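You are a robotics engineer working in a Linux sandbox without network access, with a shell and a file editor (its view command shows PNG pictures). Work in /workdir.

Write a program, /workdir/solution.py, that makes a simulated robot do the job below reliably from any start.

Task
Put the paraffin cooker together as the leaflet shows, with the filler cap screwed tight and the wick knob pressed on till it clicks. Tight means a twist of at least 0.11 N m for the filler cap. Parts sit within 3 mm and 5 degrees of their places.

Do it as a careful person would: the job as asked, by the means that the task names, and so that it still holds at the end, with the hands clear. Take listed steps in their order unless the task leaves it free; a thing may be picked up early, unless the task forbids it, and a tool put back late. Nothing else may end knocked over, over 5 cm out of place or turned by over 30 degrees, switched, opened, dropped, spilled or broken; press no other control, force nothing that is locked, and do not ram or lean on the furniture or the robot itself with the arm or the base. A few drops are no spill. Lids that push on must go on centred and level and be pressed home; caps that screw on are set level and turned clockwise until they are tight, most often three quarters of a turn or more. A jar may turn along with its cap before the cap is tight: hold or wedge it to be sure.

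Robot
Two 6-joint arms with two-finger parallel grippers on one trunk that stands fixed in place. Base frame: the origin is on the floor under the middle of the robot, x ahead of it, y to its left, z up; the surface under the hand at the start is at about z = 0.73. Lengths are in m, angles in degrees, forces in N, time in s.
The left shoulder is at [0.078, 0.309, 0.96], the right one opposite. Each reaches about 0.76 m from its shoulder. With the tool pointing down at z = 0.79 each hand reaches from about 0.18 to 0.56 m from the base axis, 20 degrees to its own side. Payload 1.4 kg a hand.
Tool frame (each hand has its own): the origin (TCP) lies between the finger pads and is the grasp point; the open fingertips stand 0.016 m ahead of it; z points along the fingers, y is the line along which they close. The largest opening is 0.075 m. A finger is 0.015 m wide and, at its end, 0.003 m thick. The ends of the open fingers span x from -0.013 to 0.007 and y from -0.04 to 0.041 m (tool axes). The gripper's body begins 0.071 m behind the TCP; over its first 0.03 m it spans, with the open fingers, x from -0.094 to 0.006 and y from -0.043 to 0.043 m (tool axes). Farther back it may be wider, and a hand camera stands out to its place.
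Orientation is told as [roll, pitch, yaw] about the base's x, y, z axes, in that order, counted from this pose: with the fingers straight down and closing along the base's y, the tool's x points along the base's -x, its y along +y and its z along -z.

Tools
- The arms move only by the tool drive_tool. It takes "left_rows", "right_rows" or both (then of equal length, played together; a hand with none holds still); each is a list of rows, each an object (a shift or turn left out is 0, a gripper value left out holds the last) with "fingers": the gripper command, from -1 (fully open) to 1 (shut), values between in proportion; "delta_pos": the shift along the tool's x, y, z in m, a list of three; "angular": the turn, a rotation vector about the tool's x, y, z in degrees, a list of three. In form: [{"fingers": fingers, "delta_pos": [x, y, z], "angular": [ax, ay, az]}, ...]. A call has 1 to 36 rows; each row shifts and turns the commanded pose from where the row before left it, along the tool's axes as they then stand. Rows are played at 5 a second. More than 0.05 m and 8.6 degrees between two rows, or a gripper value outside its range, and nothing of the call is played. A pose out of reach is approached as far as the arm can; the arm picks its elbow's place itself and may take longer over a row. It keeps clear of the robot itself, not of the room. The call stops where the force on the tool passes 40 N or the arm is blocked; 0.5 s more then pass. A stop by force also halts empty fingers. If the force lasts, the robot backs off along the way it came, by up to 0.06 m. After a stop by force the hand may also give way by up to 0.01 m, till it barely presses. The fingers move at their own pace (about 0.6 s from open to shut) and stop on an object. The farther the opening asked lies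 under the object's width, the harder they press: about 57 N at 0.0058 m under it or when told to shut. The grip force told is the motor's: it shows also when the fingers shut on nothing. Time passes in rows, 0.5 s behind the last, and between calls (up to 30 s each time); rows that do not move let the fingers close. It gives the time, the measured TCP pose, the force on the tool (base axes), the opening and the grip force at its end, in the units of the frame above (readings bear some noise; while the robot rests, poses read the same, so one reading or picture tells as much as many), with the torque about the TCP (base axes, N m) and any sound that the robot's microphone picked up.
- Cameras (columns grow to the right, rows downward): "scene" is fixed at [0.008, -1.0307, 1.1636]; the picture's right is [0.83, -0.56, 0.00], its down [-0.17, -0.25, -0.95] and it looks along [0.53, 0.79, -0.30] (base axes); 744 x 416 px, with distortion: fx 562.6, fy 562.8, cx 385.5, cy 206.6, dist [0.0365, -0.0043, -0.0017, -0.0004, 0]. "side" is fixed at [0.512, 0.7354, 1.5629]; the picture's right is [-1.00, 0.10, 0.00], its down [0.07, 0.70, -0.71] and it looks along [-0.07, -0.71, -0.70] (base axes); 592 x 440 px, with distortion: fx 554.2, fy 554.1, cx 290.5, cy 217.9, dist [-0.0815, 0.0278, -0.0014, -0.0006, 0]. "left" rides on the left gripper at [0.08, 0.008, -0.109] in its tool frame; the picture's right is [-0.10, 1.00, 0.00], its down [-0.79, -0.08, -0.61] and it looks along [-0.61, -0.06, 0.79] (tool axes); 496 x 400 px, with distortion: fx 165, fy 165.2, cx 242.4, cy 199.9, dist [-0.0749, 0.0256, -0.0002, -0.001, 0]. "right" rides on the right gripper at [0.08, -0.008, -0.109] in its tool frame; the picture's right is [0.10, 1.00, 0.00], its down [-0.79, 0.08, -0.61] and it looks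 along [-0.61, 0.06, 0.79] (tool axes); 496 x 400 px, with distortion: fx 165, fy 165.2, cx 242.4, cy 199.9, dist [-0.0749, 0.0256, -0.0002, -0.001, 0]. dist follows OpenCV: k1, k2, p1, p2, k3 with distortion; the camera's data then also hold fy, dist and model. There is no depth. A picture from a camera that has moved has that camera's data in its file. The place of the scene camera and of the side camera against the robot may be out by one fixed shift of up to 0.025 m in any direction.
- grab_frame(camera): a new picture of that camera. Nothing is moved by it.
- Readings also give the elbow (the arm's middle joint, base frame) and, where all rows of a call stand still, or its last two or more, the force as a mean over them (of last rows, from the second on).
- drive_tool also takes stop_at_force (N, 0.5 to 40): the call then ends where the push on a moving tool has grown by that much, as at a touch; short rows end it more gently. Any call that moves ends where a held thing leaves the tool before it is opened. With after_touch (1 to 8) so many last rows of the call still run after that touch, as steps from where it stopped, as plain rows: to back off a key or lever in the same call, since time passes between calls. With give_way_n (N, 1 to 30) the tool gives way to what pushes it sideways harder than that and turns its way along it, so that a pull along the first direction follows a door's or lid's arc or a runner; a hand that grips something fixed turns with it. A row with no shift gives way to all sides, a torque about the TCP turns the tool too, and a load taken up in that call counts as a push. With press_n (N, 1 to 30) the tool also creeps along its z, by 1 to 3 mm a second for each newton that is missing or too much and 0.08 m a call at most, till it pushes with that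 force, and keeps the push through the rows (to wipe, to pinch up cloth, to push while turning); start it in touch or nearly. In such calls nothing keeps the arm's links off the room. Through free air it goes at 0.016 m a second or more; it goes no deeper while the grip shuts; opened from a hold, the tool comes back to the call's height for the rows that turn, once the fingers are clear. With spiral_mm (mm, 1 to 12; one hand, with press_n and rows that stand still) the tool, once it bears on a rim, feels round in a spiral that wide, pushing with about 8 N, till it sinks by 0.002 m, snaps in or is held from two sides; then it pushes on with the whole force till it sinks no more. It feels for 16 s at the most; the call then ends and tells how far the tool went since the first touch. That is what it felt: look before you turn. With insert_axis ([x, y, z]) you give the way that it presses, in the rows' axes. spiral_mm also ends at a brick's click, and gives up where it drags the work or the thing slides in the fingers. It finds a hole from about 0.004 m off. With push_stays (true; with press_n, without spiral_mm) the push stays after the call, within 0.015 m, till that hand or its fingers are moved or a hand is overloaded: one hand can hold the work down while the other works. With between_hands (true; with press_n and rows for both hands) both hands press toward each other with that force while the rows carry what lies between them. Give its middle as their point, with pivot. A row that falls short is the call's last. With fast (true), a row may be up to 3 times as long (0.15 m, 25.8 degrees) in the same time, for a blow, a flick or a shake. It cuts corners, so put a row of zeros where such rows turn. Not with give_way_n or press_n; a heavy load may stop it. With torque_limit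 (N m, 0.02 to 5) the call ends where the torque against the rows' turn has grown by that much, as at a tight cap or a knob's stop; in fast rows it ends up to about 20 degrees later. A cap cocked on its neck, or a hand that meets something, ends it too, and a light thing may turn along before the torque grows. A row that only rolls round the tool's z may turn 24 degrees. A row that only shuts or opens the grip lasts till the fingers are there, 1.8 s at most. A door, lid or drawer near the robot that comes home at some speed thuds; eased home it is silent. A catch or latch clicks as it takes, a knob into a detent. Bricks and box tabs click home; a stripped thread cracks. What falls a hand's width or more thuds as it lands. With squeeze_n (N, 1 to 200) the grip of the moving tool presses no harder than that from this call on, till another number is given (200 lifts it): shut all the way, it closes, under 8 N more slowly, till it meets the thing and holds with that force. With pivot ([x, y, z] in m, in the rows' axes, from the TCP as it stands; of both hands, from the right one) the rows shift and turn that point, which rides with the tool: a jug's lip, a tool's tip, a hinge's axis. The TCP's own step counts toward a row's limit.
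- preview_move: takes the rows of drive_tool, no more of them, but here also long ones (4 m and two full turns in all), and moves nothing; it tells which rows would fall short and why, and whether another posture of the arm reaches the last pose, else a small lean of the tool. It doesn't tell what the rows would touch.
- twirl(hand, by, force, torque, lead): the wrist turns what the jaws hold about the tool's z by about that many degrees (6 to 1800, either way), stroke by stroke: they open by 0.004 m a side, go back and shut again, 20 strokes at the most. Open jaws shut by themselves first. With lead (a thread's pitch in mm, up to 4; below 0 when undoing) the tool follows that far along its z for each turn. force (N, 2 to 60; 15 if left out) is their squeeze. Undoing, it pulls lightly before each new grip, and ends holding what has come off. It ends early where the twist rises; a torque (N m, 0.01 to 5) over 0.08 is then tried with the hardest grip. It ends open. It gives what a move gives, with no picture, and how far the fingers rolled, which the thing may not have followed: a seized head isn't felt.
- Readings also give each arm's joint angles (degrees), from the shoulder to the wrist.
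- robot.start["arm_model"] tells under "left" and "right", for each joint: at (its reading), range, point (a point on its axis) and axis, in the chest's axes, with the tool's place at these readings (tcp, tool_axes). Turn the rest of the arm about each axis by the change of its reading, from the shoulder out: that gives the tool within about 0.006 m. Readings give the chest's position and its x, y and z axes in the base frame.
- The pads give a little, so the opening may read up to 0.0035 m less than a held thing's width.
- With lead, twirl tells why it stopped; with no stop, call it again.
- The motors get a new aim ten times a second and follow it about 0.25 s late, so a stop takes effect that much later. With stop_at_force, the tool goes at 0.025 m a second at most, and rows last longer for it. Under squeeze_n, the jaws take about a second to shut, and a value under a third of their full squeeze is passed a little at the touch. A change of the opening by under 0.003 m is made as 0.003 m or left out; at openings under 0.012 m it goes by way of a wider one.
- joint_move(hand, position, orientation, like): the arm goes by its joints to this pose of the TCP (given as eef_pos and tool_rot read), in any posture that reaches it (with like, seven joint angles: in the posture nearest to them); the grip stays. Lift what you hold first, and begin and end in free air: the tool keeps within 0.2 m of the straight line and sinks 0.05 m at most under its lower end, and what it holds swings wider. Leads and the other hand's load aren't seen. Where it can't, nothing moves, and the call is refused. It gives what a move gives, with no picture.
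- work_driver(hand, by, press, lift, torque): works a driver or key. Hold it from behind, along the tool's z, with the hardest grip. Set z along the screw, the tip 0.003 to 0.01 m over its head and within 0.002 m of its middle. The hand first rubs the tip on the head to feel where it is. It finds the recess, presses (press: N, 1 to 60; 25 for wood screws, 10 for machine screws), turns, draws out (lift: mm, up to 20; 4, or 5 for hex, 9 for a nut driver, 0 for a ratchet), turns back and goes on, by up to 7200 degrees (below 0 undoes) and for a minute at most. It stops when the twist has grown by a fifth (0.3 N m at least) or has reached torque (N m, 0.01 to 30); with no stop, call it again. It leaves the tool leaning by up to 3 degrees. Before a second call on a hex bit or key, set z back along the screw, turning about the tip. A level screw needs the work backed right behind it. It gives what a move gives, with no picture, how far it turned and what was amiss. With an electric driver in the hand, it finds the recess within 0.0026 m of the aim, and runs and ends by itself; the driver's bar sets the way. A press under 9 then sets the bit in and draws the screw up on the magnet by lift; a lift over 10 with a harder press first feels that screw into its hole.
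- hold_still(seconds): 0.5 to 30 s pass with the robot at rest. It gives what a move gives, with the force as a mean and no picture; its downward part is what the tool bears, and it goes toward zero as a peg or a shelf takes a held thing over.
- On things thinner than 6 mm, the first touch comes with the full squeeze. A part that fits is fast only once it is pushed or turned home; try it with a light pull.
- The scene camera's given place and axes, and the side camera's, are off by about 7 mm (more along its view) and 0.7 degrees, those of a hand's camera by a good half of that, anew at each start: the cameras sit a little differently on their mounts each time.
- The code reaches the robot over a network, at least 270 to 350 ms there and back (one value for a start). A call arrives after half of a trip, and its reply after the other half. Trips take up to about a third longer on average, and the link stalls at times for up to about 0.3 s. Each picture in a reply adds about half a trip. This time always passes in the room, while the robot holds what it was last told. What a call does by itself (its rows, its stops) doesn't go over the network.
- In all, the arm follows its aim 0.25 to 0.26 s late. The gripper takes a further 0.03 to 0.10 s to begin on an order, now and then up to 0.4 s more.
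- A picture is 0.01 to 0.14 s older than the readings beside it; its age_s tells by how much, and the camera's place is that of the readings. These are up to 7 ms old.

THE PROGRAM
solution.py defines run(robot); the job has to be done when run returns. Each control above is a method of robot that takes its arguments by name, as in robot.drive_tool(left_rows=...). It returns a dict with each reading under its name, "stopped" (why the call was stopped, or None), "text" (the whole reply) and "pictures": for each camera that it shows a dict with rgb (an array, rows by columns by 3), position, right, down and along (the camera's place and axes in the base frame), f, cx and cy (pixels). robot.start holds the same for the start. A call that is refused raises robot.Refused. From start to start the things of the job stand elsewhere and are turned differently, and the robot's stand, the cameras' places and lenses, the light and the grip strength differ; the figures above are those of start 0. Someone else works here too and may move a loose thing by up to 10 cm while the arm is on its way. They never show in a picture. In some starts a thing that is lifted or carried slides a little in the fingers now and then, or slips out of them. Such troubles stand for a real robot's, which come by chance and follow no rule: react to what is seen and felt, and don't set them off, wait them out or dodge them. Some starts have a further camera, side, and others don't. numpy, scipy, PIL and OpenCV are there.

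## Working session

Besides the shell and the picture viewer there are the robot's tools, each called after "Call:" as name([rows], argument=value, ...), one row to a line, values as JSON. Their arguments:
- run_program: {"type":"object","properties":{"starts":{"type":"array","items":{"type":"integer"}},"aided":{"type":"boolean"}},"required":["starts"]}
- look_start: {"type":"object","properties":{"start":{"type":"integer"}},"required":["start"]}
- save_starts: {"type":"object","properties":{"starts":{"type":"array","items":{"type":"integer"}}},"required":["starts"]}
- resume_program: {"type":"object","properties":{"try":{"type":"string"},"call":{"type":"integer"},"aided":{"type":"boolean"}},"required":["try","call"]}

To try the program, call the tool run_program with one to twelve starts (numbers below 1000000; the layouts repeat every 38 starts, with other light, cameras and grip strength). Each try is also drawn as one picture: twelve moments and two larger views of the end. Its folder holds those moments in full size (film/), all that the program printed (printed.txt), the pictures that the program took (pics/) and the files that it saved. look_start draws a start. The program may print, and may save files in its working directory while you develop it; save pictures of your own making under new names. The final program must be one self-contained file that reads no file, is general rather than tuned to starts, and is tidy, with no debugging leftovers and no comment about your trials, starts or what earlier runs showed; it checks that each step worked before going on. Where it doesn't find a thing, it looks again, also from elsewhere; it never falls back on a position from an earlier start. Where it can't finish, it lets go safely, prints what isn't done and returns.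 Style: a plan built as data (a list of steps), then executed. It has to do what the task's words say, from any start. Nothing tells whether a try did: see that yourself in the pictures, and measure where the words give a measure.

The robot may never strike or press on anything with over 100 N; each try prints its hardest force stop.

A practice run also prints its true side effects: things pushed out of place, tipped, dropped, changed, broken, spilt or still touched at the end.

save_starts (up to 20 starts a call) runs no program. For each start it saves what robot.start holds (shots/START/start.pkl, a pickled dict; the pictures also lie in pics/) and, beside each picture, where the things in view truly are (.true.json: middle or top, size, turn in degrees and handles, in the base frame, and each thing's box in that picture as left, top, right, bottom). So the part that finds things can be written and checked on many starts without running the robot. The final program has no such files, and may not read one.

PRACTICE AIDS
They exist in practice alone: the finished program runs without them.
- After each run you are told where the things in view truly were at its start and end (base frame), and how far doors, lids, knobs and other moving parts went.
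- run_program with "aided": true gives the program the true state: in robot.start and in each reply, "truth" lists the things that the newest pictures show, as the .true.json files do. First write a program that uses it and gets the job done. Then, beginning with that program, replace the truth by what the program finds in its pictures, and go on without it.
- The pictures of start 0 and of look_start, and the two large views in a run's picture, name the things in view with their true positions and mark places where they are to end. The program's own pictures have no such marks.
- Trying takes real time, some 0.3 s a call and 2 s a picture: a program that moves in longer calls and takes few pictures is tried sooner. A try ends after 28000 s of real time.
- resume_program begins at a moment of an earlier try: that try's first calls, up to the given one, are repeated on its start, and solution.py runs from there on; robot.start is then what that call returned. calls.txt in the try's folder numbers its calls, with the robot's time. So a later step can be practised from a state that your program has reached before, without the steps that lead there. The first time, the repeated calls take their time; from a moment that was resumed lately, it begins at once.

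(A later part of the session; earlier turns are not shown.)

Call:
run_program(starts=[1048,1049,1050,1051,1052,1053,1054,1055,1056,1057,1058,1059])

```text
start 1048: the program ran to its end; ended at 1120 s after 638 calls; force stops 0; side effects: none; picture: runs/030_start1048/film.png
truly, at the start (base frame, m): cooker tank middle [0.467, 0.009, 0.773], turned -88.0 degrees; wick carrier middle [0.413, -0.139, 0.749], turned -90.0 degrees; inner flame tube middle [0.321, 0.083, 0.772], turned -137.0 degrees; outer flame tube middle [0.352, -0.249, 0.772], turned -109.0 degrees; burner jacket middle [0.397, -0.412, 0.777], turned 60.0 degrees; flame spreader middle [0.623, -0.366, 0.744], turned -63.0 degrees; filler strainer middle [0.623, 0.059, 0.746], turned -60.0 degrees; cooker leg middle [0.46, 0.385, 0.798], turned -90.0 degrees; cooker leg middle [0.505, 0.385, 0.798], turned -90.0 degrees; cooker leg middle [0.55, 0.385, 0.798], turned -90.0 degrees; cooker leg middle [0.595, 0.385, 0.798], turned -90.0 degrees; cooker top middle [0.535, 0.234, 0.744], turned -86.0 degrees; pot stand middle [0.547, -0.212, 0.745], turned -90.0 degrees; filler cap middle [0.783, 0.276, 0.741], turned 29.0 degrees; wick knob middle [0.352, 0.223, 0.739], turned 173.0 degrees; blue mailer right inner wall middle [0.407, 0.585, 0.731], turned to 0.0 degrees (shut 90.0, open 0.0)
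truly, at the end (base frame, m): cooker tank middle [0.468, 0.007, 0.773], turned -86.0 degrees; wick carrier middle [0.468, 0.007, 0.799], turned -86.0 degrees; inner flame tube middle [0.469, 0.007, 0.844], turned -134.0 degrees; outer flame tube middle [0.469, 0.006, 0.838], turned -121.0 degrees; burner jacket middle [0.469, 0.007, 0.843], turned 123.0 degrees; flame spreader middle [0.47, 0.008, 0.89], turned -28.0 degrees; filler strainer middle [0.464, 0.084, 0.802], turned -53.0 degrees; cooker leg middle [0.529, -0.046, 0.842], turned -116.0 degrees; cooker leg middle [0.521, 0.067, 0.842], turned -132.0 degrees; cooker leg middle [0.416, -0.053, 0.842], turned -131.0 degrees; cooker leg middle [0.409, 0.06, 0.842], turned -145.0 degrees; cooker top middle [0.469, 0.007, 0.907], turned -86.0 degrees; pot stand middle [0.468, 0.007, 0.923], turned -86.0 degrees; filler cap middle [0.463, 0.084, 0.81], turned -41.0 degrees; wick knob middle [0.392, 0.002, 0.81], turned -168.0 degrees; blue mailer right inner wall middle [0.407, 0.585, 0.731], turned to 0.0 degrees (shut 90.0, open 0.0)
truly, parts that move: blue mailer right inner wall turns from 90 (shut) to 0 (open) degrees: 0 at the start, 0 to 0 on the way, 0 at the end
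put in pot stand: the pot stand is off centre; trying again

start 1049: the program ran to its end; ended at 1113 s after 650 calls; force stops 0; side effects: none; picture: runs/030_start1049/film.png
truly, at the start (base frame, m): cooker tank middle [0.537, -0.084, 0.773], turned 178.0 degrees; wick carrier middle [0.386, -0.04, 0.749], turned 170.0 degrees; inner flame tube middle [0.392, -0.145, 0.772], turned -2.0 degrees; outer flame tube middle [0.348, -0.298, 0.772], turned 93.0 degrees; burner jacket middle [0.51, -0.523, 0.777], turned 134.0 degrees; flame spreader middle [0.375, -0.461, 0.744], turned -123.0 degrees; filler strainer middle [0.321, -0.13, 0.746], turned -27.0 degrees; cooker leg middle [0.459, 0.285, 0.798], turned -90.0 degrees; cooker leg middle [0.504, 0.285, 0.798], turned -90.0 degrees; cooker leg middle [0.549, 0.285, 0.798], turned -90.0 degrees; cooker leg middle [0.594, 0.285, 0.798], turned -90.0 degrees; cooker top middle [0.526, 0.145, 0.744], turned -89.0 degrees; pot stand middle [0.537, -0.327, 0.745], turned -92.0 degrees; filler cap middle [0.318, 0.281, 0.741], turned -101.0 degrees; wick knob middle [0.383, 0.098, 0.739], turned 63.0 degrees; blue mailer right inner wall middle [0.407, 0.485, 0.731], turned to 0.0 degrees (shut 90.0, open 0.0)
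truly, at the end (base frame, m): cooker tank middle [0.538, -0.081, 0.773], turned 175.0 degrees; wick carrier middle [0.538, -0.08, 0.799], turned 167.0 degrees; inner flame tube middle [0.538, -0.08, 0.844], turned -8.0 degrees; outer flame tube middle [0.539, -0.08, 0.838], turned 149.0 degrees; burner jacket middle [0.539, -0.08, 0.843], turned 176.0 degrees; flame spreader middle [0.539, -0.08, 0.89], turned -69.0 degrees; filler strainer middle [0.615, -0.088, 0.802], turned -60.0 degrees; cooker leg middle [0.589, -0.142, 0.842], turned -109.0 degrees; cooker leg middle [0.6, -0.03, 0.842], turned -140.0 degrees; cooker leg middle [0.477, -0.132, 0.842], turned -140.0 degrees; cooker leg middle [0.487, -0.019, 0.842], turned -140.0 degrees; cooker top middle [0.538, -0.08, 0.907], turned -95.0 degrees; pot stand middle [0.537, -0.08, 0.923], turned -95.0 degrees; filler cap middle [0.615, -0.088, 0.81], turned -137.0 degrees; wick knob middle [0.545, -0.004, 0.81], turned 74.0 degrees; blue mailer right inner wall middle [0.407, 0.485, 0.731], turned to 0.0 degrees (shut 90.0, open 0.0)
truly, parts that move: blue mailer right inner wall turns from 90 (shut) to 0 (open) degrees: 0 at the start, 0 to 0 on the way, 0 at the end; blue mailer right front ear turns from 90 (shut) to 0 (open) degrees: -0 at the start, -0 to -0 on the way, -0 at the end
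put in pot stand: the pot stand is off centre; trying again
put in pot stand: the pot stand is off centre; trying again

start 1050: the program ran to its end; ended at 991 s after 553 calls; force stops 0; side effects: none; picture: runs/030_start1050/film.png
truly, at the start (base frame, m): cooker tank middle [0.482, -0.035, 0.773], turned -91.0 degrees; wick carrier middle [0.334, 0.273, 0.749], turned 17.0 degrees; inner flame tube middle [0.364, -0.174, 0.772], turned 114.0 degrees; outer flame tube middle [0.349, -0.34, 0.772], turned -91.0 degrees; burner jacket middle [0.545, -0.482, 0.777], turned -51.0 degrees; flame spreader middle [0.343, -0.256, 0.744], turned -94.0 degrees; filler strainer middle [0.319, -0.04, 0.746], turned -108.0 degrees; cooker leg middle [0.46, 0.335, 0.798], turned -90.0 degrees; cooker leg middle [0.505, 0.335, 0.798], turned -90.0 degrees; cooker leg middle [0.55, 0.335, 0.798], turned -90.0 degrees; cooker leg middle [0.595, 0.335, 0.798], turned -90.0 degrees; cooker top middle [0.535, 0.196, 0.744], turned -90.0 degrees; pot stand middle [0.544, -0.256, 0.745], turned -95.0 degrees; filler cap middle [0.315, 0.085, 0.741], turned 53.0 degrees; wick knob middle [0.708, 0.277, 0.739], turned 173.0 degrees; blue mailer right inner wall middle [0.407, 0.535, 0.731], turned to 0.0 degrees (shut 90.0, open 0.0)
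truly, at the end (base frame, m): cooker tank middle [0.483, -0.035, 0.773], turned -90.0 degrees; wick carrier middle [0.482, -0.035, 0.799], turned -69.0 degrees; inner flame tube middle [0.483, -0.035, 0.844], turned 113.0 degrees; outer flame tube middle [0.483, -0.035, 0.838], turned -16.0 degrees; burner jacket middle [0.484, -0.034, 0.843], turned 21.0 degrees; flame spreader middle [0.483, -0.035, 0.89], turned -95.0 degrees; filler strainer middle [0.484, 0.041, 0.802], turned -79.0 degrees; cooker leg middle [0.539, -0.092, 0.842], turned -120.0 degrees; cooker leg middle [0.54, 0.021, 0.842], turned -135.0 degrees; cooker leg middle [0.426, -0.091, 0.842], turned -135.0 degrees; cooker leg middle [0.427, 0.022, 0.842], turned -135.0 degrees; cooker top middle [0.483, -0.035, 0.907], turned -90.0 degrees; pot stand middle [0.483, -0.035, 0.923], turned -90.0 degrees; filler cap middle [0.483, 0.042, 0.81], turned 38.0 degrees; wick knob middle [0.406, -0.035, 0.81], turned 143.0 degrees; blue mailer right front ear middle [0.324, 0.603, 0.731], turned to -0.0 degrees (shut 90.0, open 0.0)
truly, parts that move: blue mailer right inner wall turns from 90 (shut) to 0 (open) degrees: 0 at the start, 0 to 0 on the way, 0 at the end; blue mailer right front ear turns from 90 (shut) to 0 (open) degrees: -0 at the start, -0 to -0 on the way, -0 at the end

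start 1051: the program ran to its end; ended at 487 s after 187 calls; force stops 0; side effects: none; picture: runs/030_start1051/film.png
truly, at the start (base frame, m): cooker tank middle [0.422, -0.145, 0.773], turned -90.0 degrees; wick carrier middle [0.327, -0.309, 0.749], turned 102.0 degrees; inner flame tube middle [0.285, -0.036, 0.772], turned 155.0 degrees; outer flame tube middle [0.338, -0.52, 0.772], turned 126.0 degrees; burner jacket middle [0.519, -0.55, 0.777], turned 3.0 degrees; flame spreader middle [0.274, -0.123, 0.744], turned 162.0 degrees; filler strainer middle [0.696, 0.124, 0.746], turned 65.0 degrees; cooker leg middle [0.41, 0.235, 0.798], turned -90.0 degrees; cooker leg middle [0.455, 0.235, 0.798], turned -90.0 degrees; cooker leg middle [0.5, 0.235, 0.798], turned -90.0 degrees; cooker leg middle [0.545, 0.235, 0.798], turned -90.0 degrees; cooker top middle [0.469, 0.076, 0.744], turned -94.0 degrees; pot stand middle [0.494, -0.358, 0.745], turned -89.0 degrees; filler cap middle [0.292, 0.071, 0.741], turned -106.0 degrees; wick knob middle [0.282, 0.153, 0.739], turned 12.0 degrees; blue mailer right inner wall middle [0.357, 0.435, 0.731], turned to 0.0 degrees (shut 90.0, open 0.0)
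truly, at the end (base frame, m): cooker tank middle [0.422, -0.145, 0.773], turned -90.0 degrees; wick carrier middle [0.327, -0.309, 0.749], turned 102.0 degrees; inner flame tube middle [0.285, -0.036, 0.772], turned 155.0 degrees; outer flame tube middle [0.338, -0.52, 0.772], turned 126.0 degrees; burner jacket middle [0.519, -0.55, 0.777], turned 3.0 degrees; flame spreader middle [0.274, -0.123, 0.744], turned 162.0 degrees; filler strainer middle [0.582, 0.101, 0.74], turned -142.0 degrees; cooker leg middle [0.409, 0.235, 0.798], turned -91.0 degrees; cooker leg middle [0.455, 0.235, 0.798], turned -90.0 degrees; cooker leg middle [0.5, 0.235, 0.798], turned -90.0 degrees; cooker leg middle [0.545, 0.235, 0.798], turned -90.0 degrees; cooker top middle [0.469, 0.076, 0.744], turned -94.0 degrees; pot stand middle [0.494, -0.358, 0.745], turned -89.0 degrees; filler cap middle [0.292, 0.071, 0.741], turned -106.0 degrees; wick knob middle [0.282, 0.153, 0.739], turned 12.0 degrees; blue mailer right front ear middle [0.274, 0.503, 0.731], turned to -0.0 degrees (shut 90.0, open 0.0)
truly, parts that move: blue mailer right inner wall turns from 90 (shut) to 0 (open) degrees: 0 at the start, 0 to 0 on the way, 0 at the end; blue mailer right front ear turns from 90 (shut) to 0 (open) degrees: -0 at the start, -0 to -0 on the way, -0 at the end
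put in filler strainer: the filler strainer is not where it was; trying again
put in filler strainer: the filler strainer is not where it was; trying again
put in filler strainer: the filler strainer is not where it was; trying again
put in filler strainer: the filler strainer is out of reach; trying again
put in filler strainer: the filler strainer is out of reach; trying again
put in filler strainer: the filler strainer is out of reach; trying again
put in filler strainer: the filler strainer is out of reach; trying again
Stopped: the filler strainer is out of reach. Not done: put in filler strainer, put in wick knob, click wick knob, put in filler cap, screw filler cap, put in wick carrier, put in inner flame tube, put in outer flame tube, put in burner jacket, put in flame spreader, put in leg 1, put in leg 2, put in leg 3, put in leg 4, put in cooker top, put in pot stand

start 1052: the program ran to its end; ended at 1111 s after 603 calls; force stops 0; side effects: none; picture: runs/030_start1052/film.png
truly, at the start (base frame, m): cooker tank middle [0.47, -0.2, 0.773], turned -90.0 degrees; wick carrier middle [0.304, -0.405, 0.749], turned -65.0 degrees; inner flame tube middle [0.61, -0.242, 0.772], turned -68.0 degrees; outer flame tube middle [0.4, -0.431, 0.772], turned -66.0 degrees; burner jacket middle [0.349, -0.576, 0.777], turned -149.0 degrees; flame spreader middle [0.312, -0.25, 0.744], turned -34.0 degrees; filler strainer middle [0.301, 0.259, 0.746], turned -22.0 degrees; cooker leg middle [0.46, 0.185, 0.798], turned -90.0 degrees; cooker leg middle [0.505, 0.185, 0.798], turned -90.0 degrees; cooker leg middle [0.55, 0.185, 0.798], turned -90.0 degrees; cooker leg middle [0.595, 0.185, 0.798], turned -90.0 degrees; cooker top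 middle [0.496, 0.029, 0.744], turned -96.0 degrees; pot stand middle [0.563, -0.454, 0.745], turned -90.0 degrees; filler cap middle [0.338, 0.031, 0.741], turned 143.0 degrees; wick knob middle [0.652, 0.235, 0.739], turned 9.0 degrees; blue mailer right front ear middle [0.324, 0.453, 0.731], turned to -0.0 degrees (shut 90.0, open 0.0)
truly, at the end (base frame, m): cooker tank middle [0.474, -0.197, 0.773], turned -92.0 degrees; wick carrier middle [0.474, -0.197, 0.799], turned 8.0 degrees; inner flame tube middle [0.474, -0.197, 0.844], turned -70.0 degrees; outer flame tube middle [0.473, -0.197, 0.838], turned 11.0 degrees; burner jacket middle [0.475, -0.198, 0.843], turned -90.0 degrees; flame spreader middle [0.474, -0.197, 0.89], turned -50.0 degrees; cooker leg middle [0.528, -0.256, 0.842], turned -93.0 degrees; cooker leg middle [0.415, -0.252, 0.842], turned -92.0 degrees; cooker leg middle [0.532, -0.143, 0.842], turned -124.0 degrees; cooker leg middle [0.419, -0.139, 0.842], turned -123.0 degrees; cooker top middle [0.474, -0.198, 0.907], turned -92.0 degrees; pot stand middle [0.474, -0.197, 0.923], turned -91.0 degrees; filler cap middle [0.476, -0.121, 0.81], turned 157.0 degrees; wick knob middle [0.397, -0.195, 0.81], turned -8.0 degrees; blue mailer right front ear middle [0.324, 0.453, 0.731], turned to -0.0 degrees (shut 90.0, open 0.0); blue mailer front wall middle [0.323, 0.57, 0.731], turned to 0.0 degrees (shut 90.0, open 0.0)
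truly, parts that move: blue mailer right front ear turns from 90 (shut) to 0 (open) degrees: -0 at the start, -0 to -0 on the way, -0 at the end; blue mailer right inner wall turns from 90 (shut) to 0 (open) degrees: 0 at the start, 0 to 0 on the way, 0 at the end; blue mailer front wall turns from 90 (shut) to 0 (open) degrees: 0 at the start, 0 to 0 on the way, 0 at the end
put in outer flame tube: the outer flame tube is not where it was; trying again

start 1053: the program ran to its end; ended at 1004 s after 564 calls; force stops 0; side effects: none; picture: runs/030_start1053/film.png
truly, at the start (base frame, m): cooker tank middle [0.505, 0.004, 0.773], turned 87.0 degrees; wick carrier middle [0.322, 0.175, 0.749], turned -13.0 degrees; inner flame tube middle [0.377, -0.284, 0.772], turned 176.0 degrees; outer flame tube middle [0.518, -0.172, 0.772], turned 171.0 degrees; burner jacket middle [0.373, -0.423, 0.777], turned 41.0 degrees; flame spreader middle [0.6, -0.164, 0.744], turned 156.0 degrees; filler strainer middle [0.329, 0.061, 0.746], turned 48.0 degrees; cooker leg middle [0.46, 0.385, 0.798], turned -90.0 degrees; cooker leg middle [0.505, 0.385, 0.798], turned -90.0 degrees; cooker leg middle [0.55, 0.385, 0.798], turned -90.0 degrees; cooker leg middle [0.595, 0.385, 0.798], turned -90.0 degrees; cooker top middle [0.537, 0.233, 0.744], turned -90.0 degrees; pot stand middle [0.563, -0.412, 0.745], turned 92.0 degrees; filler cap middle [0.313, 0.382, 0.741], turned 136.0 degrees; wick knob middle [0.366, -0.023, 0.739], turned 36.0 degrees; blue mailer right inner wall middle [0.407, 0.585, 0.731], turned to 0.0 degrees (shut 90.0, open 0.0)
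truly, at the end (base frame, m): cooker tank middle [0.511, 0.007, 0.773], turned 86.0 degrees; wick carrier middle [0.511, 0.007, 0.799], turned -46.0 degrees; inner flame tube middle [0.511, 0.007, 0.844], turned -157.0 degrees; outer flame tube middle [0.512, 0.007, 0.838], turned -178.0 degrees; burner jacket middle [0.511, 0.007, 0.843], turned 108.0 degrees; flame spreader middle [0.512, 0.007, 0.89], turned -178.0 degrees; filler strainer middle [0.504, -0.069, 0.802], turned 30.0 degrees; cooker leg middle [0.563, -0.054, 0.842], turned -125.0 degrees; cooker leg middle [0.572, 0.059, 0.842], turned -125.0 degrees; cooker leg middle [0.45, -0.045, 0.842], turned -139.0 degrees; cooker leg middle [0.459, 0.068, 0.842], turned -153.0 degrees; cooker top middle [0.511, 0.006, 0.907], turned -94.0 degrees; pot stand middle [0.512, 0.008, 0.923], turned 86.0 degrees; filler cap middle [0.505, -0.07, 0.81], turned -4.0 degrees; wick knob middle [0.588, 0.001, 0.81], turned 61.0 degrees; blue mailer right inner wall middle [0.407, 0.585, 0.731], turned to 0.0 degrees (shut 90.0, open 0.0)
truly, parts that move: blue mailer right inner wall turns from 90 (shut) to 0 (open) degrees: 0 at the start, 0 to 0 on the way, 0 at the end

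start 1054: the program ran to its end; ended at 984 s after 537 calls; force stops 0; side effects: none; picture: runs/030_start1054/film.png
truly, at the start (base frame, m): cooker tank middle [0.467, -0.057, 0.773], turned -90.0 degrees; wick carrier middle [0.317, -0.08, 0.749], turned -125.0 degrees; inner flame tube middle [0.292, -0.187, 0.772], turned -15.0 degrees; outer flame tube middle [0.318, -0.403, 0.772], turned -179.0 degrees; burner jacket middle [0.566, -0.461, 0.777], turned -101.0 degrees; flame spreader middle [0.404, -0.342, 0.744], turned 87.0 degrees; filler strainer middle [0.499, 0.389, 0.746], turned 97.0 degrees; cooker leg middle [0.459, 0.335, 0.798], turned -90.0 degrees; cooker leg middle [0.504, 0.335, 0.798], turned -90.0 degrees; cooker leg middle [0.549, 0.335, 0.798], turned -90.0 degrees; cooker leg middle [0.594, 0.335, 0.798], turned -90.0 degrees; cooker top middle [0.498, 0.171, 0.744], turned -90.0 degrees; pot stand middle [0.556, -0.286, 0.745], turned -88.0 degrees; filler cap middle [0.285, 0.08, 0.741], turned -74.0 degrees; wick knob middle [0.358, 0.293, 0.739], turned -106.0 degrees; blue mailer right front ear middle [0.324, 0.603, 0.731], turned to -0.0 degrees (shut 90.0, open 0.0)
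truly, at the end (base frame, m): cooker tank middle [0.467, -0.057, 0.773], turned -90.0 degrees; wick carrier middle [0.466, -0.057, 0.799], turned -124.0 degrees; inner flame tube middle [0.466, -0.057, 0.844], turned -29.0 degrees; outer flame tube middle [0.467, -0.057, 0.838], turned -104.0 degrees; burner jacket middle [0.467, -0.057, 0.843], turned -56.0 degrees; flame spreader middle [0.467, -0.056, 0.89], turned 117.0 degrees; filler strainer middle [0.466, 0.021, 0.802], turned 127.0 degrees; cooker leg middle [0.524, -0.113, 0.842], turned -120.0 degrees; cooker leg middle [0.523, 0.0, 0.842], turned -135.0 degrees; cooker leg middle [0.41, -0.113, 0.842], turned -134.0 degrees; cooker leg middle [0.41, 0.0, 0.842], turned -134.0 degrees; cooker top middle [0.467, -0.057, 0.907], turned -90.0 degrees; pot stand middle [0.467, -0.056, 0.923], turned -90.0 degrees; filler cap middle [0.467, 0.02, 0.81], turned -75.0 degrees; wick knob middle [0.39, -0.057, 0.81], turned -106.0 degrees; blue mailer right front ear middle [0.324, 0.603, 0.731], turned to -0.0 degrees (shut 90.0, open 0.0)
truly, parts that move: blue mailer right front ear turns from 90 (shut) to 0 (open) degrees: -0 at the start, -0 to -0 on the way, -0 at the end; blue mailer right inner wall turns from 90 (shut) to 0 (open) degrees: 0 at the start, 0 to 0 on the way, 0 at the end

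start 1055: the program ran to its end; ended at 961 s after 535 calls; force stops 0; side effects: none; picture: runs/030_start1055/film.png
truly, at the start (base frame, m): cooker tank middle [0.417, -0.103, 0.773], turned -90.0 degrees; wick carrier middle [0.31, 0.128, 0.749], turned 111.0 degrees; inner flame tube middle [0.3, -0.373, 0.772], turned 86.0 degrees; outer flame tube middle [0.335, -0.475, 0.772], turned 85.0 degrees; burner jacket middle [0.449, -0.526, 0.777], turned 66.0 degrees; flame spreader middle [0.303, -0.282, 0.744], turned -72.0 degrees; filler strainer middle [0.247, -0.198, 0.746], turned 8.0 degrees; cooker leg middle [0.41, 0.285, 0.798], turned -90.0 degrees; cooker leg middle [0.455, 0.285, 0.798], turned -90.0 degrees; cooker leg middle [0.5, 0.285, 0.798], turned -90.0 degrees; cooker leg middle [0.545, 0.285, 0.798], turned -90.0 degrees; cooker top middle [0.458, 0.141, 0.744], turned -91.0 degrees; pot stand middle [0.493, -0.328, 0.745], turned -94.0 degrees; filler cap middle [0.276, -0.124, 0.741], turned -42.0 degrees; wick knob middle [0.288, 0.037, 0.739], turned -70.0 degrees; blue mailer right inner wall middle [0.357, 0.485, 0.731], turned to 0.0 degrees (shut 90.0, open 0.0)
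truly, at the end (base frame, m): cooker tank middle [0.418, -0.104, 0.773], turned -94.0 degrees; wick carrier middle [0.417, -0.105, 0.799], turned 91.0 degrees; inner flame tube middle [0.418, -0.104, 0.844], turned 141.0 degrees; outer flame tube middle [0.418, -0.105, 0.838], turned 141.0 degrees; burner jacket middle [0.419, -0.104, 0.843], turned 123.0 degrees; flame spreader middle [0.418, -0.104, 0.89], turned -92.0 degrees; filler strainer middle [0.423, -0.027, 0.802], turned -26.0 degrees; cooker leg middle [0.47, -0.164, 0.842], turned -139.0 degrees; cooker leg middle [0.478, -0.052, 0.842], turned -139.0 degrees; cooker leg middle [0.357, -0.156, 0.842], turned -139.0 degrees; cooker leg middle [0.366, -0.043, 0.842], turned -139.0 degrees; cooker top middle [0.418, -0.104, 0.907], turned -94.0 degrees; pot stand middle [0.419, -0.103, 0.923], turned -94.0 degrees; filler cap middle [0.424, -0.027, 0.81], turned -32.0 degrees; wick knob middle [0.341, -0.098, 0.81], turned -134.0 degrees; blue mailer right front ear middle [0.274, 0.553, 0.731], turned to -0.0 degrees (shut 90.0, open 0.0)
truly, parts that move: blue mailer right inner wall turns from 90 (shut) to 0 (open) degrees: 0 at the start, 0 to 0 on the way, 0 at the end; blue mailer right front ear turns from 90 (shut) to 0 (open) degrees: -0 at the start, -0 to -0 on the way, -0 at the end

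start 1056: the program ran to its end; ended at 1857 s after 961 calls; force stops 0; side effects: none; picture: runs/030_start1056/film.png
truly, at the start (base frame, m): cooker tank middle [0.43, -0.056, 0.773], turned -89.0 degrees; wick carrier middle [0.263, -0.151, 0.749], turned 11.0 degrees; inner flame tube middle [0.352, -0.257, 0.772], turned -176.0 degrees; outer flame tube middle [0.321, -0.382, 0.772], turned -92.0 degrees; burner jacket middle [0.474, -0.429, 0.777], turned -93.0 degrees; flame spreader middle [0.334, -0.48, 0.744], turned 109.0 degrees; filler strainer middle [0.566, -0.001, 0.746], turned 114.0 degrees; cooker leg middle [0.41, 0.335, 0.798], turned -90.0 degrees; cooker leg middle [0.455, 0.335, 0.798], turned -90.0 degrees; cooker leg middle [0.5, 0.335, 0.798], turned -90.0 degrees; cooker leg middle [0.545, 0.335, 0.798], turned -90.0 degrees; cooker top middle [0.453, 0.178, 0.744], turned -82.0 degrees; pot stand middle [0.492, -0.267, 0.745], turned -90.0 degrees; filler cap middle [0.294, 0.356, 0.741], turned -175.0 degrees; wick knob middle [0.332, 0.412, 0.739], turned 74.0 degrees; blue mailer right inner wall middle [0.357, 0.535, 0.731], turned to 0.0 degrees (shut 90.0, open 0.0)
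truly, at the end (base frame, m): cooker tank middle [0.431, -0.056, 0.773], turned -91.0 degrees; wick carrier middle [0.431, -0.056, 0.799], turned 42.0 degrees; inner flame tube middle [0.431, -0.055, 0.844], turned -164.0 degrees; outer flame tube middle [0.431, -0.055, 0.838], turned -18.0 degrees; burner jacket middle [0.431, -0.055, 0.843], turned -49.0 degrees; flame spreader middle [0.43, -0.055, 0.89], turned 172.0 degrees; filler strainer middle [0.432, 0.022, 0.802], turned 128.0 degrees; cooker leg middle [0.487, -0.113, 0.842], turned -136.0 degrees; cooker leg middle [0.488, 0.0, 0.842], turned -135.0 degrees; cooker leg middle [0.374, -0.111, 0.842], turned -136.0 degrees; cooker leg middle [0.375, 0.002, 0.842], turned -136.0 degrees; cooker top middle [0.431, -0.056, 0.907], turned -91.0 degrees; pot stand middle [0.554, -0.265, 0.745], turned -91.0 degrees; filler cap middle [0.432, 0.021, 0.81], turned 94.0 degrees; wick knob middle [0.354, -0.055, 0.81], turned 59.0 degrees; blue mailer right inner wall middle [0.357, 0.535, 0.731], turned to 0.0 degrees (shut 90.0, open 0.0)
truly, parts that move: blue mailer right inner wall turns from 90 (shut) to 0 (open) degrees: 0 at the start, 0 to 0 on the way, 0 at the end
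put in pot stand: the pot stand slipped out of the fingers; trying again
put in pot stand: the pot stand is not to be found; trying again
put in pot stand: the pot stand is not to be found; trying again
put in pot stand: the pot stand is not to be found; trying again
put in pot stand: the pot stand is not to be found; trying again
put in pot stand: the pot stand is not to be found; trying again
put in pot stand: the pot stand is not to be found; trying again
Stopped: the pot stand is not to be found. Not done: put in pot stand

start 1057: the program ran to its end; ended at 1159 s after 620 calls; force stops 0; side effects: none; picture: runs/030_start1057/film.png
truly, at the start (base frame, m): cooker tank middle [0.479, -0.132, 0.773], turned -91.0 degrees; wick carrier middle [0.322, 0.106, 0.749], turned -29.0 degrees; inner flame tube middle [0.621, -0.205, 0.772], turned -104.0 degrees; outer flame tube middle [0.305, -0.284, 0.772], turned -62.0 degrees; burner jacket middle [0.638, -0.578, 0.777], turned 99.0 degrees; flame spreader middle [0.311, -0.446, 0.744], turned -60.0 degrees; filler strainer middle [0.309, -0.104, 0.746], turned -114.0 degrees; cooker leg middle [0.46, 0.235, 0.798], turned -90.0 degrees; cooker leg middle [0.505, 0.235, 0.798], turned -90.0 degrees; cooker leg middle [0.55, 0.235, 0.798], turned -90.0 degrees; cooker leg middle [0.595, 0.235, 0.798], turned -90.0 degrees; cooker top middle [0.537, 0.083, 0.744], turned -90.0 degrees; pot stand middle [0.501, -0.391, 0.745], turned 4.0 degrees; filler cap middle [0.338, 0.198, 0.741], turned -172.0 degrees; wick knob middle [0.694, 0.236, 0.739], turned 36.0 degrees; blue mailer right front ear middle [0.324, 0.503, 0.731], turned to -0.0 degrees (shut 90.0, open 0.0)
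truly, at the end (base frame, m): cooker tank middle [0.493, -0.135, 0.773], turned -97.0 degrees; wick carrier middle [0.493, -0.134, 0.799], turned -58.0 degrees; inner flame tube middle [0.493, -0.135, 0.844], turned -96.0 degrees; outer flame tube middle [0.492, -0.134, 0.838], turned -102.0 degrees; burner jacket middle [0.492, -0.135, 0.843], turned 131.0 degrees; flame spreader middle [0.492, -0.134, 0.89], turned 24.0 degrees; filler strainer middle [0.501, -0.059, 0.802], turned -134.0 degrees; cooker leg middle [0.542, -0.197, 0.842], turned -111.0 degrees; cooker leg middle [0.555, -0.085, 0.842], turned -141.0 degrees; cooker leg middle [0.43, -0.184, 0.842], turned -141.0 degrees; cooker leg middle [0.443, -0.072, 0.842], turned -141.0 degrees; cooker top middle [0.493, -0.135, 0.907], turned -97.0 degrees; pot stand middle [0.494, -0.135, 0.923], turned -6.0 degrees; filler cap middle [0.501, -0.058, 0.81], turned 167.0 degrees; wick knob middle [0.416, -0.126, 0.81], turned 30.0 degrees; blue mailer right front ear middle [0.324, 0.503, 0.731], turned to -0.0 degrees (shut 90.0, open 0.0)
truly, parts that move: blue mailer right front ear turns from 90 (shut) to 0 (open) degrees: -0 at the start, -0 to -0 on the way, -0 at the end; blue mailer right inner wall turns from 90 (shut) to 0 (open) degrees: 0 at the start, 0 to 0 on the way, 0 at the end
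put in wick carrier: the wick carrier is not where it was; trying again
put in pot stand: the pot stand is off centre; trying again

start 1058: the program ran to its end; ended at 1001 s after 546 calls; force stops 0; side effects: none; picture: runs/030_start1058/film.png
truly, at the start (base frame, m): cooker tank middle [0.43, -0.047, 0.773], turned -87.0 degrees; wick carrier middle [0.343, 0.131, 0.749], turned 127.0 degrees; inner flame tube middle [0.255, -0.357, 0.772], turned -80.0 degrees; outer flame tube middle [0.268, -0.447, 0.772], turned -2.0 degrees; burner jacket middle [0.437, -0.43, 0.777], turned -92.0 degrees; flame spreader middle [0.3, -0.212, 0.744], turned -134.0 degrees; filler strainer middle [0.329, 0.234, 0.746], turned -141.0 degrees; cooker leg middle [0.41, 0.335, 0.798], turned -90.0 degrees; cooker leg middle [0.455, 0.335, 0.798], turned -90.0 degrees; cooker leg middle [0.5, 0.335, 0.798], turned -90.0 degrees; cooker leg middle [0.545, 0.335, 0.798], turned -90.0 degrees; cooker top middle [0.487, 0.183, 0.744], turned -90.0 degrees; pot stand middle [0.492, -0.267, 0.745], turned -90.0 degrees; filler cap middle [0.266, -0.069, 0.741], turned -46.0 degrees; wick knob middle [0.258, 0.051, 0.739], turned -46.0 degrees; blue mailer right inner wall middle [0.357, 0.535, 0.731], turned to 0.0 degrees (shut 90.0, open 0.0)
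truly, at the end (base frame, m): cooker tank middle [0.433, -0.049, 0.773], turned -91.0 degrees; wick carrier middle [0.433, -0.049, 0.799], turned 95.0 degrees; inner flame tube middle [0.433, -0.049, 0.844], turned 24.0 degrees; outer flame tube middle [0.434, -0.049, 0.838], turned 87.0 degrees; burner jacket middle [0.433, -0.048, 0.843], turned -48.0 degrees; flame spreader middle [0.433, -0.049, 0.89], turned -149.0 degrees; filler strainer middle [0.434, 0.028, 0.802], turned -171.0 degrees; cooker leg middle [0.488, -0.107, 0.842], turned -136.0 degrees; cooker leg middle [0.491, 0.007, 0.842], turned -136.0 degrees; cooker leg middle [0.375, -0.104, 0.842], turned -136.0 degrees; cooker leg middle [0.377, 0.009, 0.842], turned -136.0 degrees; cooker top middle [0.433, -0.049, 0.907], turned -91.0 degrees; pot stand middle [0.433, -0.049, 0.923], turned -91.0 degrees; filler cap middle [0.434, 0.028, 0.81], turned -61.0 degrees; wick knob middle [0.356, -0.047, 0.81], turned -107.0 degrees; blue mailer right inner wall middle [0.357, 0.535, 0.731], turned to 0.0 degrees (shut 90.0, open 0.0)
truly, parts that move: blue mailer right inner wall turns from 90 (shut) to 0 (open) degrees: 0 at the start, 0 to 0 on the way, 0 at the end

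start 1059: the program ran to its end; ended at 1123 s after 607 calls; force stops 0; side effects: none; picture: runs/030_start1059/film.png
truly, at the start (base frame, m): cooker tank middle [0.422, -0.054, 0.773], turned -86.0 degrees; wick carrier middle [0.255, 0.026, 0.749], turned -54.0 degrees; inner flame tube middle [0.344, -0.226, 0.772], turned -116.0 degrees; outer flame tube middle [0.265, -0.261, 0.772], turned 16.0 degrees; burner jacket middle [0.423, -0.471, 0.777], turned -81.0 degrees; flame spreader middle [0.268, -0.379, 0.744], turned -128.0 degrees; filler strainer middle [0.463, 0.378, 0.746], turned -123.0 degrees; cooker leg middle [0.41, 0.335, 0.798], turned -90.0 degrees; cooker leg middle [0.455, 0.335, 0.798], turned -90.0 degrees; cooker leg middle [0.5, 0.335, 0.798], turned -90.0 degrees; cooker leg middle [0.545, 0.335, 0.798], turned -90.0 degrees; cooker top middle [0.488, 0.2, 0.744], turned -95.0 degrees; pot stand middle [0.492, -0.267, 0.745], turned -90.0 degrees; filler cap middle [0.64, 0.204, 0.741], turned -121.0 degrees; wick knob middle [0.345, 0.091, 0.739], turned -53.0 degrees; cooker leaflet middle [0.718, -0.049, 0.863], turned -87.0 degrees
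truly, at the end (base frame, m): cooker tank middle [0.421, -0.052, 0.773], turned -84.0 degrees; wick carrier middle [0.422, -0.053, 0.799], turned -95.0 degrees; inner flame tube middle [0.421, -0.052, 0.844], turned -96.0 degrees; outer flame tube middle [0.421, -0.052, 0.838], turned -9.0 degrees; burner jacket middle [0.422, -0.052, 0.843], turned -32.0 degrees; flame spreader middle [0.421, -0.053, 0.89], turned -17.0 degrees; filler strainer middle [0.413, 0.025, 0.802], turned 108.0 degrees; cooker leg middle [0.483, -0.102, 0.842], turned -128.0 degrees; cooker leg middle [0.371, -0.114, 0.842], turned -128.0 degrees; cooker leg middle [0.472, 0.01, 0.842], turned -128.0 degrees; cooker leg middle [0.359, -0.001, 0.842], turned -129.0 degrees; cooker top middle [0.422, -0.052, 0.907], turned -174.0 degrees; pot stand middle [0.422, -0.051, 0.923], turned -84.0 degrees; filler cap middle [0.413, 0.025, 0.81], turned -146.0 degrees; wick knob middle [0.345, -0.06, 0.81], turned -78.0 degrees; blue mailer right inner wall middle [0.357, 0.535, 0.731], turned to 0.0 degrees (shut 90.0, open 0.0)
truly, parts that move: blue mailer right inner wall turns from 90 (shut) to 0 (open) degrees: 0 at the start, 0 to 0 on the way, 0 at the end
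put in pot stand: the pot stand is off centre; trying again
put in pot stand: the pot stand is off centre; trying again
```

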